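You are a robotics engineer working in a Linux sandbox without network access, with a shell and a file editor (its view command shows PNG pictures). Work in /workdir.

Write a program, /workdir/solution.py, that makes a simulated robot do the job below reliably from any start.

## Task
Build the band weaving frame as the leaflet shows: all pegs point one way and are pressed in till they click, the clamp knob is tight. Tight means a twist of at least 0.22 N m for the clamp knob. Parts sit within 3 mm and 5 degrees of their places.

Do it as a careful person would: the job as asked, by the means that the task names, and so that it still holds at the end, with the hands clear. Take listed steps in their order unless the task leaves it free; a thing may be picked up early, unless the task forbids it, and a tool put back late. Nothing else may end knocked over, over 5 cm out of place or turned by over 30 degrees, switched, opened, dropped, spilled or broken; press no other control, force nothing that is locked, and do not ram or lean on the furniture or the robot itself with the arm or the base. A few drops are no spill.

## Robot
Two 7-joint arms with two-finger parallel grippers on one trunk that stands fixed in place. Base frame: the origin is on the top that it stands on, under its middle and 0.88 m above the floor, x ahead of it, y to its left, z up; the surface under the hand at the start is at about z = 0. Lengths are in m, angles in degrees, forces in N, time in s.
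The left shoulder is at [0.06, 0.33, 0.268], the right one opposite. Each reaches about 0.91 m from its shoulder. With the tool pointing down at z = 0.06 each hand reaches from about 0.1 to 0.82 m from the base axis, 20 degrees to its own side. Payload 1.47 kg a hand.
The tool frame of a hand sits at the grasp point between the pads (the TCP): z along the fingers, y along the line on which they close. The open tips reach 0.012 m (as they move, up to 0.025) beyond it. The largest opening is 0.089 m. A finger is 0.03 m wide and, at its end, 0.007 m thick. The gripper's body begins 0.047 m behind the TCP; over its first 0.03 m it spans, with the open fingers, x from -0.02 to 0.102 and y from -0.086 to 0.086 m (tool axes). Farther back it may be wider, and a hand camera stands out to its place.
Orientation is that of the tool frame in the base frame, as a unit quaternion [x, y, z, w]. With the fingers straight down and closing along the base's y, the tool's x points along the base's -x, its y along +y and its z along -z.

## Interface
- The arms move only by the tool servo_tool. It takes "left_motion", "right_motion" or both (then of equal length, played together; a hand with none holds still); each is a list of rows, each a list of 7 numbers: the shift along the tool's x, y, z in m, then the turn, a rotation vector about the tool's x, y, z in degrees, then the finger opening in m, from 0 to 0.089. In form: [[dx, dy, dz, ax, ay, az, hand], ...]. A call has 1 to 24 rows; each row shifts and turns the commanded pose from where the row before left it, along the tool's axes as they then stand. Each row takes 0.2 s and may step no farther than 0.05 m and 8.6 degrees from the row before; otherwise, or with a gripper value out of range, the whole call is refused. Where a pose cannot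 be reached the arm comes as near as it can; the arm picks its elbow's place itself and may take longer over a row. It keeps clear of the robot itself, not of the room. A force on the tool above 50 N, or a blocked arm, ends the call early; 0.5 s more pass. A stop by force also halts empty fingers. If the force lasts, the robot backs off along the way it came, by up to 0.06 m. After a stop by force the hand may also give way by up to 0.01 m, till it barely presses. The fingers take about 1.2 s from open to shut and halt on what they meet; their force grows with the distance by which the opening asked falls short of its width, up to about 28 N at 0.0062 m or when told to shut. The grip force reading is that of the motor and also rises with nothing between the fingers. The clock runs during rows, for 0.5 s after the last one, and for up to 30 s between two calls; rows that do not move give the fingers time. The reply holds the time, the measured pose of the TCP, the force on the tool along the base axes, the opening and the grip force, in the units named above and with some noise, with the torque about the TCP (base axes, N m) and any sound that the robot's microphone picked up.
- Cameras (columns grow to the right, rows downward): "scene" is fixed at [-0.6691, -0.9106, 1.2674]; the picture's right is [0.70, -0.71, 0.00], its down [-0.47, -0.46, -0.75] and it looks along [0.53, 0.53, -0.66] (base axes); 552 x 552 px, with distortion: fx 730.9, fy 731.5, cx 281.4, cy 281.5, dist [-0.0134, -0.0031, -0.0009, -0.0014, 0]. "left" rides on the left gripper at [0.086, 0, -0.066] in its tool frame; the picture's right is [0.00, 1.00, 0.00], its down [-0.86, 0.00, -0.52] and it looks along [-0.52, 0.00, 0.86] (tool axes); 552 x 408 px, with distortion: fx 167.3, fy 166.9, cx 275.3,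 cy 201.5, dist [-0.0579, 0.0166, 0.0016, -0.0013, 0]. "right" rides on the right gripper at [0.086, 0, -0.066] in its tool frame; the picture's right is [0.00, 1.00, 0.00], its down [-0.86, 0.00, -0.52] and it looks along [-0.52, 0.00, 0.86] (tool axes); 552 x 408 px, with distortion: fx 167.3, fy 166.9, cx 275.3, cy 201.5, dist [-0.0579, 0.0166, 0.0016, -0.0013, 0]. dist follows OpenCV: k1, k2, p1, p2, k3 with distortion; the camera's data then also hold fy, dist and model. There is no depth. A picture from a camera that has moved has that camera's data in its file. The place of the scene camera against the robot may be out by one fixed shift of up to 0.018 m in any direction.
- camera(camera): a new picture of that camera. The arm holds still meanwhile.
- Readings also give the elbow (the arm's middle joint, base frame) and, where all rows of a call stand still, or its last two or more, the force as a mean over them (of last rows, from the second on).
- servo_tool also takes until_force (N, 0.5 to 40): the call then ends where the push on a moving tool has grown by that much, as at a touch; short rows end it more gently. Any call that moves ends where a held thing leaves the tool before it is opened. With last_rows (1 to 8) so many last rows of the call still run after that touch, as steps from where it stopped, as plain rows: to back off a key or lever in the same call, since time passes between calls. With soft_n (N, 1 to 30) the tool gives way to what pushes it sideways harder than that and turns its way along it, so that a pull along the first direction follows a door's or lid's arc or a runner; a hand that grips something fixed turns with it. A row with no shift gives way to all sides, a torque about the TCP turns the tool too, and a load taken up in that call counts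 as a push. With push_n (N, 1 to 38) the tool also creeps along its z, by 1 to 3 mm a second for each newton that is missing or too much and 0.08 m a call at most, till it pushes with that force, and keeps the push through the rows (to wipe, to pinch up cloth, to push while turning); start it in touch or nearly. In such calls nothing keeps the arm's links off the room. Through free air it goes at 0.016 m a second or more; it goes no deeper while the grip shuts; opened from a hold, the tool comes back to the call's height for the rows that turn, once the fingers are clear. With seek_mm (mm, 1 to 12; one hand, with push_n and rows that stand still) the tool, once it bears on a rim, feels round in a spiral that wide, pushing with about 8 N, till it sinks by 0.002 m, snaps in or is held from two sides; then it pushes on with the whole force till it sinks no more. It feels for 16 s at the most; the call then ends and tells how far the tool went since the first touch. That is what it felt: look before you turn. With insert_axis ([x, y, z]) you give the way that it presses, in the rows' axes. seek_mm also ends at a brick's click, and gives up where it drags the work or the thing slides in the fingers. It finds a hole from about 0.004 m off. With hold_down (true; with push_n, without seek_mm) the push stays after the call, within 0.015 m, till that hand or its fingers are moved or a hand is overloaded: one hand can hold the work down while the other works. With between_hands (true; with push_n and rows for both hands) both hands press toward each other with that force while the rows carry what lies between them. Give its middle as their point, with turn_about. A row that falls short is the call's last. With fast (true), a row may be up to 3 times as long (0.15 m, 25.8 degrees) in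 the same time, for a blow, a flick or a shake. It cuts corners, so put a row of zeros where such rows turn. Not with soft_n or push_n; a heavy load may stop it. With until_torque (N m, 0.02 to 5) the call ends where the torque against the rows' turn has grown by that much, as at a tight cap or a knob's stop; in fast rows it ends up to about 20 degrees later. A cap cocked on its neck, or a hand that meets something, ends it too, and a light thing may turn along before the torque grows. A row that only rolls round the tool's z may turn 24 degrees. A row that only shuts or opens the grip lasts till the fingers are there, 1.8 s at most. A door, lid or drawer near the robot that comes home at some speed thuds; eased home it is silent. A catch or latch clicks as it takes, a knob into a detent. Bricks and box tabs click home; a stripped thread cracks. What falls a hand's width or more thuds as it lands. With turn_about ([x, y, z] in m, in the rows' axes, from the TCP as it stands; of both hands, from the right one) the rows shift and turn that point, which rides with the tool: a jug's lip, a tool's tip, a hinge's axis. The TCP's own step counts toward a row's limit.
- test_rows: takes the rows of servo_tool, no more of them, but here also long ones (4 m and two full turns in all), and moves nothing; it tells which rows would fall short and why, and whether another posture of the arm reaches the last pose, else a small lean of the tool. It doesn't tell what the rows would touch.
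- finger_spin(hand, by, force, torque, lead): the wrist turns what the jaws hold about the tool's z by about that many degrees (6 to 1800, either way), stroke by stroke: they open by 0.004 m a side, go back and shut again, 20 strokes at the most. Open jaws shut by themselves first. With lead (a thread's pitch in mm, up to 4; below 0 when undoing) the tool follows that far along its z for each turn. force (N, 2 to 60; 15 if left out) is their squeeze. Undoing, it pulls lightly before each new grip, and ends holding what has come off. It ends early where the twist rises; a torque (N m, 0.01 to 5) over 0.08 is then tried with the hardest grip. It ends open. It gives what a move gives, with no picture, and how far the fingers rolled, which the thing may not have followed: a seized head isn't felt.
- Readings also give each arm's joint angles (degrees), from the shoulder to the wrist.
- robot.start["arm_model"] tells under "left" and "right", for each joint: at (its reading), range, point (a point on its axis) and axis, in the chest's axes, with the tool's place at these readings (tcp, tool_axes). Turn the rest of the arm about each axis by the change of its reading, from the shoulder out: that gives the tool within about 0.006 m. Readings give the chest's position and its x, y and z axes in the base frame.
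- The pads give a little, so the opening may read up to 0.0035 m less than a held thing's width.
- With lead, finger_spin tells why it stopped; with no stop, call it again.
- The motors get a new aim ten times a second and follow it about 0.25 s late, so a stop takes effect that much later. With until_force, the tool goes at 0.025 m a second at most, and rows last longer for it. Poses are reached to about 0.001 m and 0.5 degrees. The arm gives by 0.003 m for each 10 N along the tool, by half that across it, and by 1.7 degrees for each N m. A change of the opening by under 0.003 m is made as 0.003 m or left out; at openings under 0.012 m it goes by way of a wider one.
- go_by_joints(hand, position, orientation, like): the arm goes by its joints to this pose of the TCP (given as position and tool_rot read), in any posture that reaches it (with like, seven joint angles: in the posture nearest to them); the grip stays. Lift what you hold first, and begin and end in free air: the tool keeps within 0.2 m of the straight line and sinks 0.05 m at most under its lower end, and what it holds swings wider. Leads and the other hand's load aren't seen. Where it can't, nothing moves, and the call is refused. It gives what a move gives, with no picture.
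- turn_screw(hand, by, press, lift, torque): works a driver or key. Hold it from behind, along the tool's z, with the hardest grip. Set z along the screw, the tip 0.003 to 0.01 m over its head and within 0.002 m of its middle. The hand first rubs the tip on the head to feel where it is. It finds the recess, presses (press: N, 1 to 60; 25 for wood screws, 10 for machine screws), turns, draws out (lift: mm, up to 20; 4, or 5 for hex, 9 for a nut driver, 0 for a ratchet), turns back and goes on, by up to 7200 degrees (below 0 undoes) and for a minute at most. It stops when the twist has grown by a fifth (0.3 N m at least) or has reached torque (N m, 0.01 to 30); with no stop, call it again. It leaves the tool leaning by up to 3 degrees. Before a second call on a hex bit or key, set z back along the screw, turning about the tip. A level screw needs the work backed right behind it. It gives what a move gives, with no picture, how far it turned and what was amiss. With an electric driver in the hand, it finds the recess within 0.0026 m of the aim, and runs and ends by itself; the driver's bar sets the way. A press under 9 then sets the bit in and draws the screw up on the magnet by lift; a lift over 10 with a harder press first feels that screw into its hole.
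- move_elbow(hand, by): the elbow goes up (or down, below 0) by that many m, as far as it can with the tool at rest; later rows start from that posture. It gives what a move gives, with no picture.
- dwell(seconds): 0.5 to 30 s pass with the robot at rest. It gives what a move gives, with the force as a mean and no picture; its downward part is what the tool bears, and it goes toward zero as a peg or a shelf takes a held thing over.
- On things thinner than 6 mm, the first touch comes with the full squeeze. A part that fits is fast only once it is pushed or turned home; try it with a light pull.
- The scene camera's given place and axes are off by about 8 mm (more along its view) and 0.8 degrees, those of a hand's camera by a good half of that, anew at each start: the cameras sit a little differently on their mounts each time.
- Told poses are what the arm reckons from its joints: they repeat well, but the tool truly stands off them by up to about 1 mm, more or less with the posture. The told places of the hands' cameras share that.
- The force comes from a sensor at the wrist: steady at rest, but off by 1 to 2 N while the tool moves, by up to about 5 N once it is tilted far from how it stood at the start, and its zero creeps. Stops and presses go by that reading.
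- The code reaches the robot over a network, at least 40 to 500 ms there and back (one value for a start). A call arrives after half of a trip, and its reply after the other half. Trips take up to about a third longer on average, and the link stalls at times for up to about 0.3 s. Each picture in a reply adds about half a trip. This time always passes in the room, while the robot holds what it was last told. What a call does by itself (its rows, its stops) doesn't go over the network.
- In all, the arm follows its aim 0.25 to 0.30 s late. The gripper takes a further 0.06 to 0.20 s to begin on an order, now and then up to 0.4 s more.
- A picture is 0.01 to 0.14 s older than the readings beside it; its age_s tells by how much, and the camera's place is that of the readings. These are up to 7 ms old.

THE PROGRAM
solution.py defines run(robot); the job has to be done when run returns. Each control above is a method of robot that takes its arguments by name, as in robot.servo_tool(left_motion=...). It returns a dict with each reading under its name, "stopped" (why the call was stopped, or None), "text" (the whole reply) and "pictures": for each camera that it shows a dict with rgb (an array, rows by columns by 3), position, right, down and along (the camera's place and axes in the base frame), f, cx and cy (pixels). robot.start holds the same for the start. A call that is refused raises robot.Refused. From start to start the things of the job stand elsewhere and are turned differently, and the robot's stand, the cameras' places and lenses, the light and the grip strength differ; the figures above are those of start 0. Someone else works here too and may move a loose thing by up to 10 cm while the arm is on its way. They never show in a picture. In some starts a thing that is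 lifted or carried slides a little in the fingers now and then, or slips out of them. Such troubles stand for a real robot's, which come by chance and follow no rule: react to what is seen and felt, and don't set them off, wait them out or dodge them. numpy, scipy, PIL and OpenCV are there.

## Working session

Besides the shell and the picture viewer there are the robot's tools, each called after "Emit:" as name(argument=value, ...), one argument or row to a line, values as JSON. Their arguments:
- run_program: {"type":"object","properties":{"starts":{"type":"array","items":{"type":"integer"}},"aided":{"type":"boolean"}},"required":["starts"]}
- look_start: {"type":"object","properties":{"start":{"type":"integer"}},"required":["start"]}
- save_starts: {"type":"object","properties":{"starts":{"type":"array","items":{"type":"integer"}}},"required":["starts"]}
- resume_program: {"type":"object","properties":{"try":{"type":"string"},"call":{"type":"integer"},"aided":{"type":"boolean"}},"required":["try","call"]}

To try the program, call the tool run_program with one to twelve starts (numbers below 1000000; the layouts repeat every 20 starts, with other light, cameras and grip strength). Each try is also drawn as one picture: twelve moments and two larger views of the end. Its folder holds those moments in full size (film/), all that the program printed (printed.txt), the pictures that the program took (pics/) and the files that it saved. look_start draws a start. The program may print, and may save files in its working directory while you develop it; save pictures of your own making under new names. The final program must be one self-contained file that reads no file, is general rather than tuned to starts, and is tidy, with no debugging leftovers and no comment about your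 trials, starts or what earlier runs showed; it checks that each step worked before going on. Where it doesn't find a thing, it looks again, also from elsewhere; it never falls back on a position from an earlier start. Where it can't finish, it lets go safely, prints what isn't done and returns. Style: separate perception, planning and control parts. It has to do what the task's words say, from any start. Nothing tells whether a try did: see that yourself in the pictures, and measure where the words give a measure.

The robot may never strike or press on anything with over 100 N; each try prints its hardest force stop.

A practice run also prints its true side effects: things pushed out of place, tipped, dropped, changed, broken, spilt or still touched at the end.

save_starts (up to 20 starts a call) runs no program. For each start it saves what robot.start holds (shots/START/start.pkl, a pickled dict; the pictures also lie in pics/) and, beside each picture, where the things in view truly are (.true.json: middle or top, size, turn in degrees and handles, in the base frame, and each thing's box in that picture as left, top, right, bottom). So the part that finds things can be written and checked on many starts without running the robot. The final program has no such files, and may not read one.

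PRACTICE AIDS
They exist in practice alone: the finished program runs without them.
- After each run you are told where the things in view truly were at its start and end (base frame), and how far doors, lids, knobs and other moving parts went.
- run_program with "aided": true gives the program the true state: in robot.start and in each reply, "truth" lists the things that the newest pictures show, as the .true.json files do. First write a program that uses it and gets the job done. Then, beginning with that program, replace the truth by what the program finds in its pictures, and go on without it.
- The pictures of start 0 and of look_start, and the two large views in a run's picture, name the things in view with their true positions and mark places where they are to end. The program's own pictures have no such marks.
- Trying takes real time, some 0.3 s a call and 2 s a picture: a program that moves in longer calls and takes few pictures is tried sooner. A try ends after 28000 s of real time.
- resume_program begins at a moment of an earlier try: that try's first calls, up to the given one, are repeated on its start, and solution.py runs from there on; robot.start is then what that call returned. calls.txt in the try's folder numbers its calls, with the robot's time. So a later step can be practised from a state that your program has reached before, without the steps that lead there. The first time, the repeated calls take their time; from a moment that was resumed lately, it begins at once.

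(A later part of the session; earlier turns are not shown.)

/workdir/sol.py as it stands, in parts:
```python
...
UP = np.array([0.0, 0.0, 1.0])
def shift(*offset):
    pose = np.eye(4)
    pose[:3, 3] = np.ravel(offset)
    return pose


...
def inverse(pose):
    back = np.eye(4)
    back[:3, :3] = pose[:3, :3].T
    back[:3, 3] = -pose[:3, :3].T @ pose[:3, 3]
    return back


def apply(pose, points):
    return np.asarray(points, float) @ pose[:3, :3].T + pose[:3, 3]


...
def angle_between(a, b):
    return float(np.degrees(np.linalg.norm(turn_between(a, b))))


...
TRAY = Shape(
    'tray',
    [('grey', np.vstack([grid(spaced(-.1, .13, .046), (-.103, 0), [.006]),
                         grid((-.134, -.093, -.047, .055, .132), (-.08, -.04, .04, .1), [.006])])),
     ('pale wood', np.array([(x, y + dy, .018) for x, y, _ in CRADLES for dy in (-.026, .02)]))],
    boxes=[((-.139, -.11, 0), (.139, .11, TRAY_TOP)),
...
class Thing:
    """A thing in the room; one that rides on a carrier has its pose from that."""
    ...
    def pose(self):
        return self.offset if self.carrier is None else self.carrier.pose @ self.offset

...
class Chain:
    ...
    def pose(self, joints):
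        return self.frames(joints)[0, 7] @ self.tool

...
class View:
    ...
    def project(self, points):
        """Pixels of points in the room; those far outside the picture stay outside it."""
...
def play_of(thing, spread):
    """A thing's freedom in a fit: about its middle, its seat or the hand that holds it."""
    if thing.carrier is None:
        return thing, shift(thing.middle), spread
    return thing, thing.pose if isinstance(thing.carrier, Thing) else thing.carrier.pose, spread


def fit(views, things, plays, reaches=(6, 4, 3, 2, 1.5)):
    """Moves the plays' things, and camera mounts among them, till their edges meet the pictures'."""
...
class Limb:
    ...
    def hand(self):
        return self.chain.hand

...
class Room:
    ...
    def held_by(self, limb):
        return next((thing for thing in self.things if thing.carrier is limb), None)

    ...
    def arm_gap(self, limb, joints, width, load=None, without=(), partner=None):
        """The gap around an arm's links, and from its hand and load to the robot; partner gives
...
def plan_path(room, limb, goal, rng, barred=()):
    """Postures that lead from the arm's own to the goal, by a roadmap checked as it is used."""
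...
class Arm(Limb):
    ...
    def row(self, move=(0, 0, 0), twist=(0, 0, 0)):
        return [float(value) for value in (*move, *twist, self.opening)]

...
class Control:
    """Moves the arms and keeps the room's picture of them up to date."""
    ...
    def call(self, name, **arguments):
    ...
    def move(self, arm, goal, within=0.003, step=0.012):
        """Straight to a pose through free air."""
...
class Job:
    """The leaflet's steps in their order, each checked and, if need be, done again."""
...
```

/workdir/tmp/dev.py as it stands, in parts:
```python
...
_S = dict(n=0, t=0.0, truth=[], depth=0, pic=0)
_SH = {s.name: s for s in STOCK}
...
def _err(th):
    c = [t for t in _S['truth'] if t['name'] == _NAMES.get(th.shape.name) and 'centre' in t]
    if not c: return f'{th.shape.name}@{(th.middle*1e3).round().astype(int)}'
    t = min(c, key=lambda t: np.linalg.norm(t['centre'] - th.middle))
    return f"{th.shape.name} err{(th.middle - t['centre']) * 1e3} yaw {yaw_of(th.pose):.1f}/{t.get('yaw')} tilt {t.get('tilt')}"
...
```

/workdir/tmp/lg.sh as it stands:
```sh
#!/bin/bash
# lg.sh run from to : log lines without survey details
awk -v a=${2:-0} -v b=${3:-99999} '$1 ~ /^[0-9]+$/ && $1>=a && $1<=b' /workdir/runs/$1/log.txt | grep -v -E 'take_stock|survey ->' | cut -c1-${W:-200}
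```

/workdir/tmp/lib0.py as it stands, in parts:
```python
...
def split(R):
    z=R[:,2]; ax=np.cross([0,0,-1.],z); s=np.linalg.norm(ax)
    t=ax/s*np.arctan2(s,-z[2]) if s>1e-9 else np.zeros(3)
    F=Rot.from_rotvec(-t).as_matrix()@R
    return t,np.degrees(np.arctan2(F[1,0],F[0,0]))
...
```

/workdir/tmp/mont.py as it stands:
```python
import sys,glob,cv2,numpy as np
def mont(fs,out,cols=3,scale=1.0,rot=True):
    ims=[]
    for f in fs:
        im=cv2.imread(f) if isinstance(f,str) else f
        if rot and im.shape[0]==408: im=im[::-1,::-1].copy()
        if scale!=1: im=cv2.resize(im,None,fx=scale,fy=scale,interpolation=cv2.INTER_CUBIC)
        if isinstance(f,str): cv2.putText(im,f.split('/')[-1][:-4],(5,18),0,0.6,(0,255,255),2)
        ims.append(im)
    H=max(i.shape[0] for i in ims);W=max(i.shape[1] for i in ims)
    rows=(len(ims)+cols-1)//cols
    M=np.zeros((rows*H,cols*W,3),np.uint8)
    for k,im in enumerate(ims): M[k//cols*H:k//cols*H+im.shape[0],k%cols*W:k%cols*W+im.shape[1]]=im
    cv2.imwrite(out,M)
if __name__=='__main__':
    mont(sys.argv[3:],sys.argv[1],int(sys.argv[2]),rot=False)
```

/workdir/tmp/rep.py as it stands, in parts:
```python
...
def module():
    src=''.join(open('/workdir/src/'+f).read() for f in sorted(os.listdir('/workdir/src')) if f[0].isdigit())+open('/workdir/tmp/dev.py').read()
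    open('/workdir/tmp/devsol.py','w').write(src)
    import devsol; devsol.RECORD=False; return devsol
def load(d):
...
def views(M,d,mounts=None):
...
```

```bash
cd /workdir/runs/027_start1 && python3 - <<'E'
import sys; sys.path.insert(0,'/workdir/tmp')
from mont import mont
mont(['o0129_sight.jpg','o0226_sight.jpg','o0236_pick.jpg','o0245_sight.jpg'],'/workdir/tmp/a.png',2,rot=False)
E
```

```text
(no output)
```

View /workdir/tmp/a.png

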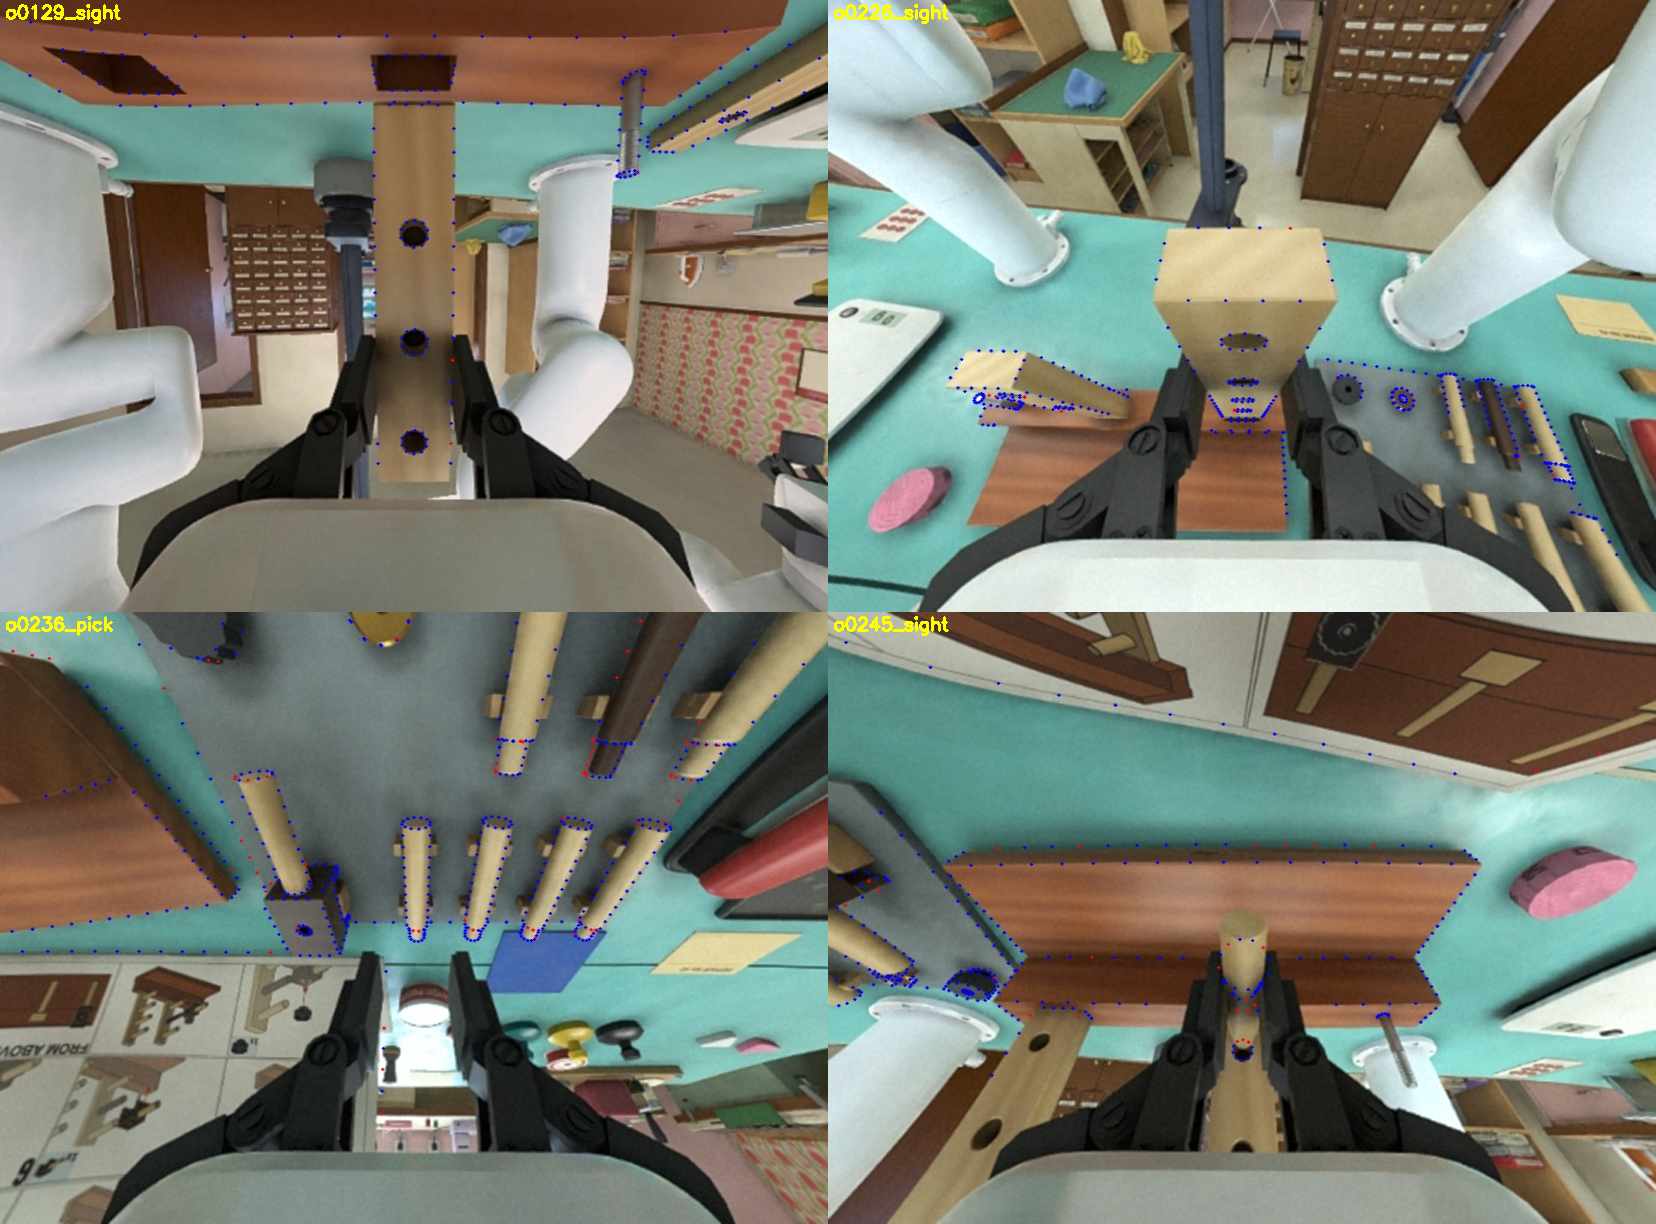

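```bash
cd /workdir/tmp && cat > t6.py <<'E'
import rep,numpy as np,sys,time,pickle,glob,cv2
M=rep.module()
from mont import mont
ims=[]
for d,n,sn in (('027_start17',288,283),('027_start1',236,232)):
    V,mounts,arms=rep.views(M,d); S=pickle.load(open(f'/workdir/runs/{d}/s{sn:04d}.pkl','rb'))
    for h in mounts: mounts[h].offset=S['mounts'][h]
    v=[v for v in V if v.n==n][0]; T=[M.Thing(M._SH[n],o) for n,o,c in S['things'] if c is None]
    tray=[t for t in T if t.shape is M.TRAY][0]; M._S['truth']=v.truth; print(M._err(tray))
    M.fit([v],T,[M.play_of(tray,M.ON_ITS_FLOOR)]); print(M._err(tray))
    for t in T:
        if t.shape in M.PEGS: M.fit([v],T,[M.play_of(t,M.ON_ITS_FLOOR)]); print((M.inverse(tray.pose)@t.pose)[:3,3]*1e3, end=' ')
    sc=4; im=cv2.resize(v.rgb[:,:,::-1].copy(),None,fx=sc,fy=sc,interpolation=cv2.INTER_CUBIC)
    for lo,hi in M.TRAY.boxes[3:]:
        c=np.array([(lo[0],lo[1],hi[2]),(hi[0],lo[1],hi[2]),(hi[0],hi[1],hi[2]),(lo[0],hi[1],hi[2])])
        uv=(v.project(M.apply(tray.pose,c))+.5)*sc-.5; cv2.polylines(im,[uv.round().astype(np.int32)],True,(0,0,255),1,cv2.LINE_AA)
    ims.append(im[0:1000,700:1900])
mont(ims,'a.png',2,0.8,rot=False)
E
python3 t6.py
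```

```text
tray err[-0.5  0.2 -0. ] yaw -89.9/-90.0 tilt 0
tray err[0.9 1.  0.1] yaw -89.9/-90.0 tilt 0
[-68.7 -60.5  24.7] [-115.2  -59.9   24.8] [-114.9   60.5   24.6] [-23.2 -59.6  24.5] [-68.4  59.9  24.4] [23.2 60.3 24. ] [-23.   60.   24.2] tray err[-0.3 -0.6  0.5] yaw -89.2/-89.0 tilt 0
tray err[0.1 0.6 0.5] yaw -89.0/-89.0 tilt 0
[-70.  -58.9  25.3] [-24.4 -58.9  24.8] [-115.9  -59.6   25.7] [-116.7   62.    25. ] [-70.5  62.   24.8] [-24.4  61.2  24.6] [21.9 61.6 24.7] 
```

View /workdir/tmp/a.png

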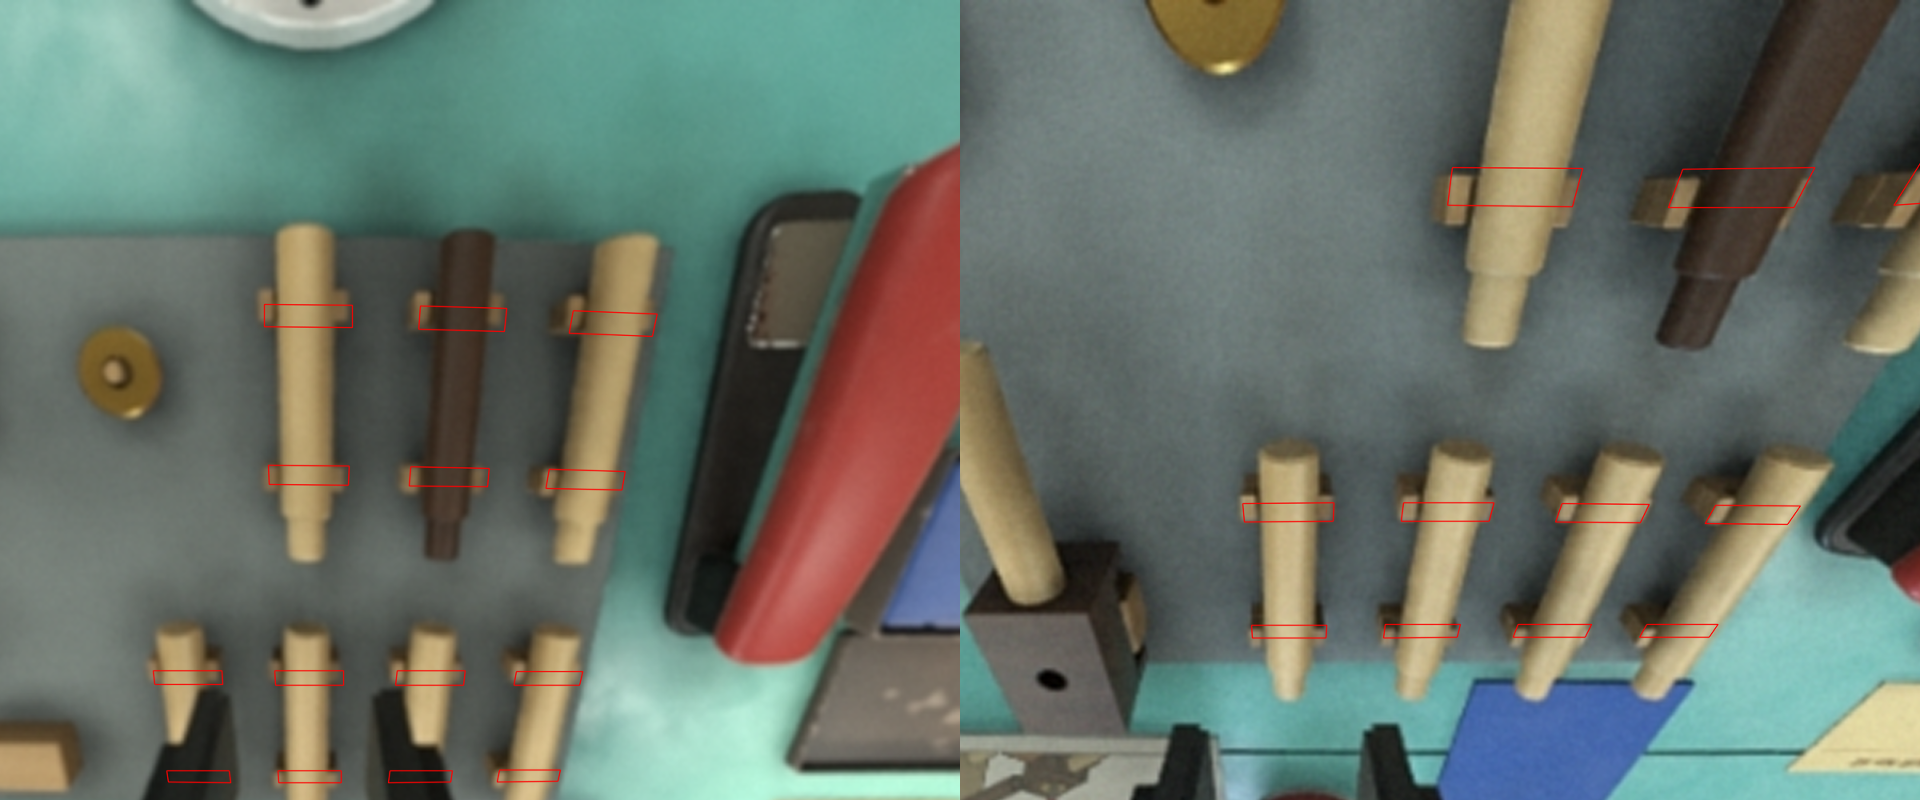

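```bash
cd /workdir && cat > tmp/x1.py <<'E'

def run(robot):
    import pickle
    np.set_printoptions(precision=1, suppress=True, linewidth=200)
    st = pickle.load(open('/workdir/shots/1/start.pkl', 'rb'))
    robot.start.update({k: st[k] for k in ('arm_model',)})
    c = Control(robot); arm = c.arms['left']; arm.opening = 0.0
    top = arm.pose
    for off, mm in (((0, 0), 6), ((.002, .002), 8), ((-.003, -.001), 8), ((0, -.003), 10)):
        c.move(arm, shift(off[0], off[1], -0.009) @ top, 0.001)
        t0 = c.call('dwell', seconds=0.5)['time_s']; p0 = arm.pose
        axis = (arm.pose[:3, :3].T @ -UP).tolist()
        r = c.call('servo_tool', left_motion=[arm.row()] * 3, push_n=8.0, seek_mm=mm, insert_axis=axis)
        print(off, round(r['time_s'] - t0, 1), (arm.pose[:3, 3] - top[:3, 3]) * 1e3, round(angle_between(top, arm.pose), 1), arm.force, r['stopped'], [l for l in r['text'].split('\n') if ':' not in l[:22]],
              [(t['centre'], t['yaw'], t['tilt']) for t in r['truth'] if t['name'] in ('weaving frame base', 'short frame post')])
        c.move(arm, shift(0, 0, top[2, 3] - arm.pose[2, 3]) @ arm.pose, 0.001, 0.005)
E
cat sol.py tmp/x1.py > solution.py
```

```text
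(no output)
```

Emit:
resume_program(
  try="runs/027_start1",
  call=130,
  aided=true,
)

```text
start 1: the program ran to its end; ended at 312 s after 20 calls; force stops 0; side effects: inkle short is still touched; picture: runs/028_start1/film.png
truly, at the start (base frame, m): weaving frame base middle [0.28, -0.025, 0.053], turned 82.0 degrees; short frame post middle [0.208, -0.236, 0.01], turned -83.0 degrees; tall frame post middle [0.275, -0.324, 0.01], turned -81.0 degrees; tension block middle [0.314, 0.216, 0.031], turned -89.0 degrees; brass washer middle [0.2, 0.274, 0.019], turned -89.0 degrees; warp peg middle [0.209, 0.425, 0.024], turned -89.0 degrees; dark heddle peg middle [0.209, 0.379, 0.024], turned -89.0 degrees; warp peg middle [0.21, 0.333, 0.024], turned -89.0 degrees; warp peg middle [0.329, 0.427, 0.024], turned -89.0 degrees; warp peg middle [0.329, 0.381, 0.024], turned -89.0 degrees; warp peg middle [0.33, 0.335, 0.024], turned -89.0 degrees; warp peg middle [0.331, 0.289, 0.024], turned -89.0 degrees; clamp knob middle [0.201, 0.204, 0.018], turned -89.0 degrees; weaving frame leaflet middle [0.53, 0.045, 0.133], turned -90.0 degrees; stapler arm middle [0.252, 0.497, 0.041], turned to -0.0 degrees (shut 0.0, open 9.0); mount board card middle [0.45, 0.42, 0.002], turned -90.0 degrees
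truly, at the end (base frame, m): weaving frame base middle [0.309, -0.022, 0.053], turned 100.0 degrees; short frame post middle [0.275, -0.055, 0.169], turned 100.0 degrees; tall frame post middle [0.275, -0.324, 0.01], turned -81.0 degrees; tension block middle [0.314, 0.216, 0.031], turned -89.0 degrees; brass washer middle [0.2, 0.274, 0.019], turned -89.0 degrees; warp peg middle [0.209, 0.425, 0.024], turned -89.0 degrees; dark heddle peg middle [0.209, 0.379, 0.024], turned -89.0 degrees; warp peg middle [0.21, 0.333, 0.024], turned -89.0 degrees; warp peg middle [0.329, 0.427, 0.024], turned -89.0 degrees; warp peg middle [0.329, 0.381, 0.024], turned -89.0 degrees; warp peg middle [0.33, 0.335, 0.024], turned -89.0 degrees; warp peg middle [0.331, 0.289, 0.024], turned -89.0 degrees; clamp knob middle [0.201, 0.204, 0.018], turned -89.0 degrees; weaving frame leaflet middle [0.53, 0.045, 0.133], turned -90.0 degrees; rolled tape measure middle [0.39, -0.25, 0.009], turned 90.0 degrees; bag sealer plug middle [0.393, -0.67, 0.085], turned -90.0 degrees
truly, parts that move: stapler arm turns from 0 (shut) to 9 (open) degrees: -0 at the start, -0 to -0 on the way, -0 at the end; gummed tape dispenser lever turns from 0 (shut) to 65 (open) degrees: -0 at the start, -0 to -0 on the way, -0 at the end; mailing carton front flap turns from 0 (shut) to 170 (open) degrees: 100 at the start, 100 to 100 on the way, 100 at the end
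(0, 0) 21.3 [ -2.1   0.8 -45.5] 2.0 [0.2 0.6 6.9] stopped in row 3 (left hand): it sank and bears again, or is held from two sides; the commanded pose is now the measured one ["left joints allow a turn about the tool's z of: [280.0, -150.0]", 'the left tool went since the first touch: [-0.0017, 0.0002, -0.0339]', 'stopped in row 3 (left hand): it sank and bears again, or is held from two sides; the commanded pose is now the measured one'] [([0.309, -0.022, 0.053], 100.0, 0), ([0.27, -0.049, 0.119], 100.0, 89)]
(0.002, 0.002) 17.4 [ -4.5   1.2 -14.8] 0.9 [-0.1  0.9  7.7] None ["left joints allow a turn about the tool's z of: [280.0, -140.0]", 'the left tool went since the first touch: [-0.0063, -0.0006, -0.0018]'] [([0.309, -0.022, 0.053], 100.0, 0), ([0.27, -0.048, 0.151], 99.0, 86)]
(-0.003, -0.001) 17.6 [ -8.  -4. -17.] 2.0 [-0.5  2.2  7.8] None ["left joints allow a turn about the tool's z of: [280.0, -140.0]", 'the left tool went since the first touch: [-0.0047, -0.003, -0.0019]'] [([0.309, -0.022, 0.053], 100.0, 0), ([0.268, -0.052, 0.15], 98.0, 83)]
(0, -0.003) 17.6 [ -1.5  -7.6 -17.4] 1.6 [-0.7  2.3  7.7] None ["left joints allow a turn about the tool's z of: [280.0, -140.0]", 'the left tool went since the first touch: [-0.0018, -0.0057, -0.0016]'] [([0.309, -0.022, 0.053], 100.0, 0), ([0.275, -0.055, 0.152], 100.0, 81)]
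```

```bash
cd /workdir/tmp
cat > t7.py <<'E'
import rep,numpy as np,sys,time,pickle,glob,cv2
M=rep.module()
def state(d,sn,upto):
    rec=rep.load(d); S=pickle.load(open(f'/workdir/runs/{d}/s{sn:04d}.pkl','rb'))
    last=[r for n,name,kw,r in rec if n<=upto and isinstance(r,dict) and name!='camera'][-1]
    class Rb: start=dict(last,**S['start']); Refused=ValueError
    job=M.Job(Rb); al=[M.Thing(M._SH[n],o) for n,o,c in S['things']]
    for t,(n,o,c) in zip(al,S['things']): t.carrier=None if c is None else job.control.arms[c] if isinstance(c,str) else al[c]
    k=len(al)-S['nlost']; job.room.things,job.room.lost=al[:k],al[k:]
    for a,m in job.scout.mounts.items(): m.offset=S['mounts'][a.hand]
    job.room.clutter.heights,job.room.clutter.near=S['heights'],S['near']; job.scout.calibrated=job.surveyed=True
    M._log=print; M._S['job']=job; M._S['truth']=last.get('truth',[])
    return job,rec
if __name__=='__main__':
    job,rec=state('027_start4',98,109); arm=job.control.arms['left']
    for n,name,kw,r in rec:
        if 104<=n<=110 or 160<=n<=170:
            if name=='go_by_joints':
                q=np.array([kw['like']]); print(n,kw['hand'],q[0].round(),np.round(kw['position'],3),'got',r if isinstance(r,str) else np.round(r[kw['hand']+'_joint angles']),round(job.room.arm_gap(arm,q,.052)[0]*1e3))
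    job,rec=state('027_start4',210,176); arm=job.control.arms['left']; print(arm.joints,job.room.held_by(arm))
    for seed in range(4):
        t0=time.time()
        try: print(np.round(M.plan_path(job.room,arm,np.array([29,17,1,115,31,94,29.]),np.random.default_rng(seed))).tolist())
        except M.Trouble as e: print(e)
        print(time.time()-t0)
E
python3 t7.py
```

```text
105 left [-39. -34.   4. 136. -22.  83.  13.] [0.2 0.6 0.3] got [-38. -34.   4. 136. -22.  84.  13.] 40
106 left [-14. -39.   7. 153. -45.  75.  26.] [0.3 0.5 0.3] got [-15. -39.   8. 153. -45.  75.  26.] 40
107 left [ 10. -43.  11. 171. -68.  66.  40.] [0.3 0.4 0.2] got [  9. -44.  11. 171. -67.  66.  40.] 37
108 left [ 36. -23.   8. 153. -60.  63.  68.] [0.4 0.2 0.2] got [ 35. -23.   9. 153. -59.  63.  68.] 38
109 left [ 64.  -2.   5. 134. -52.  61.  97.] [0.3 0.  0.2] got [ 61.  -2.   8. 134. -52.  61.  97.] 40
110 left [ 91.  19.   2. 116. -44.  58. 125.] [ 0.2 -0.2  0.1] got it found no way there; nothing moved 11
160 right [  2. -41.  -0. 150.  -4.  83. -13.] [ 0.3 -0.3  0.2] got [  2. -40.  -0. 150.  -4.  84. -13.] 40
161 right [-25. -42.  -2. 136.  -1.  99.  -1.] [ 0.2 -0.4  0.3] got [-26. -42.  -2. 136.  -1.  99.  -1.] 40
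162 right [-44. -36.  -1. 127.  -0.  95.  -0.] [ 0.2 -0.5  0.4] got [-42. -36.  -2. 127.  -1.  96.   0.] 40
163 right [-62. -30.   0. 118.   0.  92.   0.] [ 0.2 -0.6  0.4] got [-64. -30.   1. 118.   0.  92.  -0.] 40
165 left [-36. -25.   9. 124.  -4.  97.  21.] [0.3 0.5 0.3] got [-35. -25.   8. 124.  -4.  97.  21.] 40
166 left [ -8. -20.  17. 130.  -8. 102.  42.] [0.3 0.3 0.3] got [ -7. -20.  17. 130.  -8. 102.  42.] 39
167 left [ 20. -14.  26. 135. -12. 107.  63.] [0.2 0.2 0.2] got [ 20. -14.  26. 136. -12. 107.  63.] 40
168 left [ 48.  -9.  34. 141. -16. 112.  85.] [0.2 0.2 0.2] got [ 47.  -9.  35. 141. -16. 112.  84.] 33
169 left [ 69.   5.  18. 129. -30.  85. 105.] [0.2 0.  0.2] got [ 66.   6.  21. 128. -31.  86. 105.] 40
170 left [ 91.  19.   2. 116. -44.  58. 125.] [ 0.2 -0.2  0.1] got [ 90.  20.   3. 116. -44.  59. 126.] 10
[ 88.9  19.2   3.5 116.3 -44.6  58.6 125.7] Thing(shape=<devsol.Shape object at 0x7f150d191f90>, offset=array([[ 0. , -0.6, -0.8,  0.1],
       [-1. , -0. ,  0. , -0. ],
       [-0. ,  0.8, -0.6,  0.1],
       [ 0. ,  0. ,  0. ,  1. ]]), carrier=Arm(chain=<devsol.Chain object at 0x7f150d192ad0>, joints=array([ 88.9,  19.2,   3.5, 116.3, -44.6,  58.6, 125.7]), width=0.036, pose=array([[ 0.8,  0.1,  0.6,  0.2],
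       [ 0.1, -1. ,  0. , -0.2],
       [ 0.6,  0. , -0.8,  0.1],
       [ 0. ,  0. ,  0. ,  1. ]])))
[[120.0, -27.0, -29.0, 137.0, -26.0, 102.0, 72.0], [29.0, 17.0, 1.0, 115.0, 31.0, 94.0, 29.0]]
1.0382671356201172
the left arm finds no clear way
0.9611248970031738
[[79.0, 10.0, 21.0, 119.0, -34.0, 78.0, 83.0], [46.0, 11.0, 0.0, 118.0, 7.0, 76.0, 65.0], [29.0, 17.0, 1.0, 115.0, 31.0, 94.0, 29.0]]
0.2321310043334961
[[42.0, -28.0, 21.0, 157.0, -67.0, 108.0, 128.0], [29.0, 17.0, 1.0, 115.0, 31.0, 94.0, 29.0]]
0.8234982490539551
```

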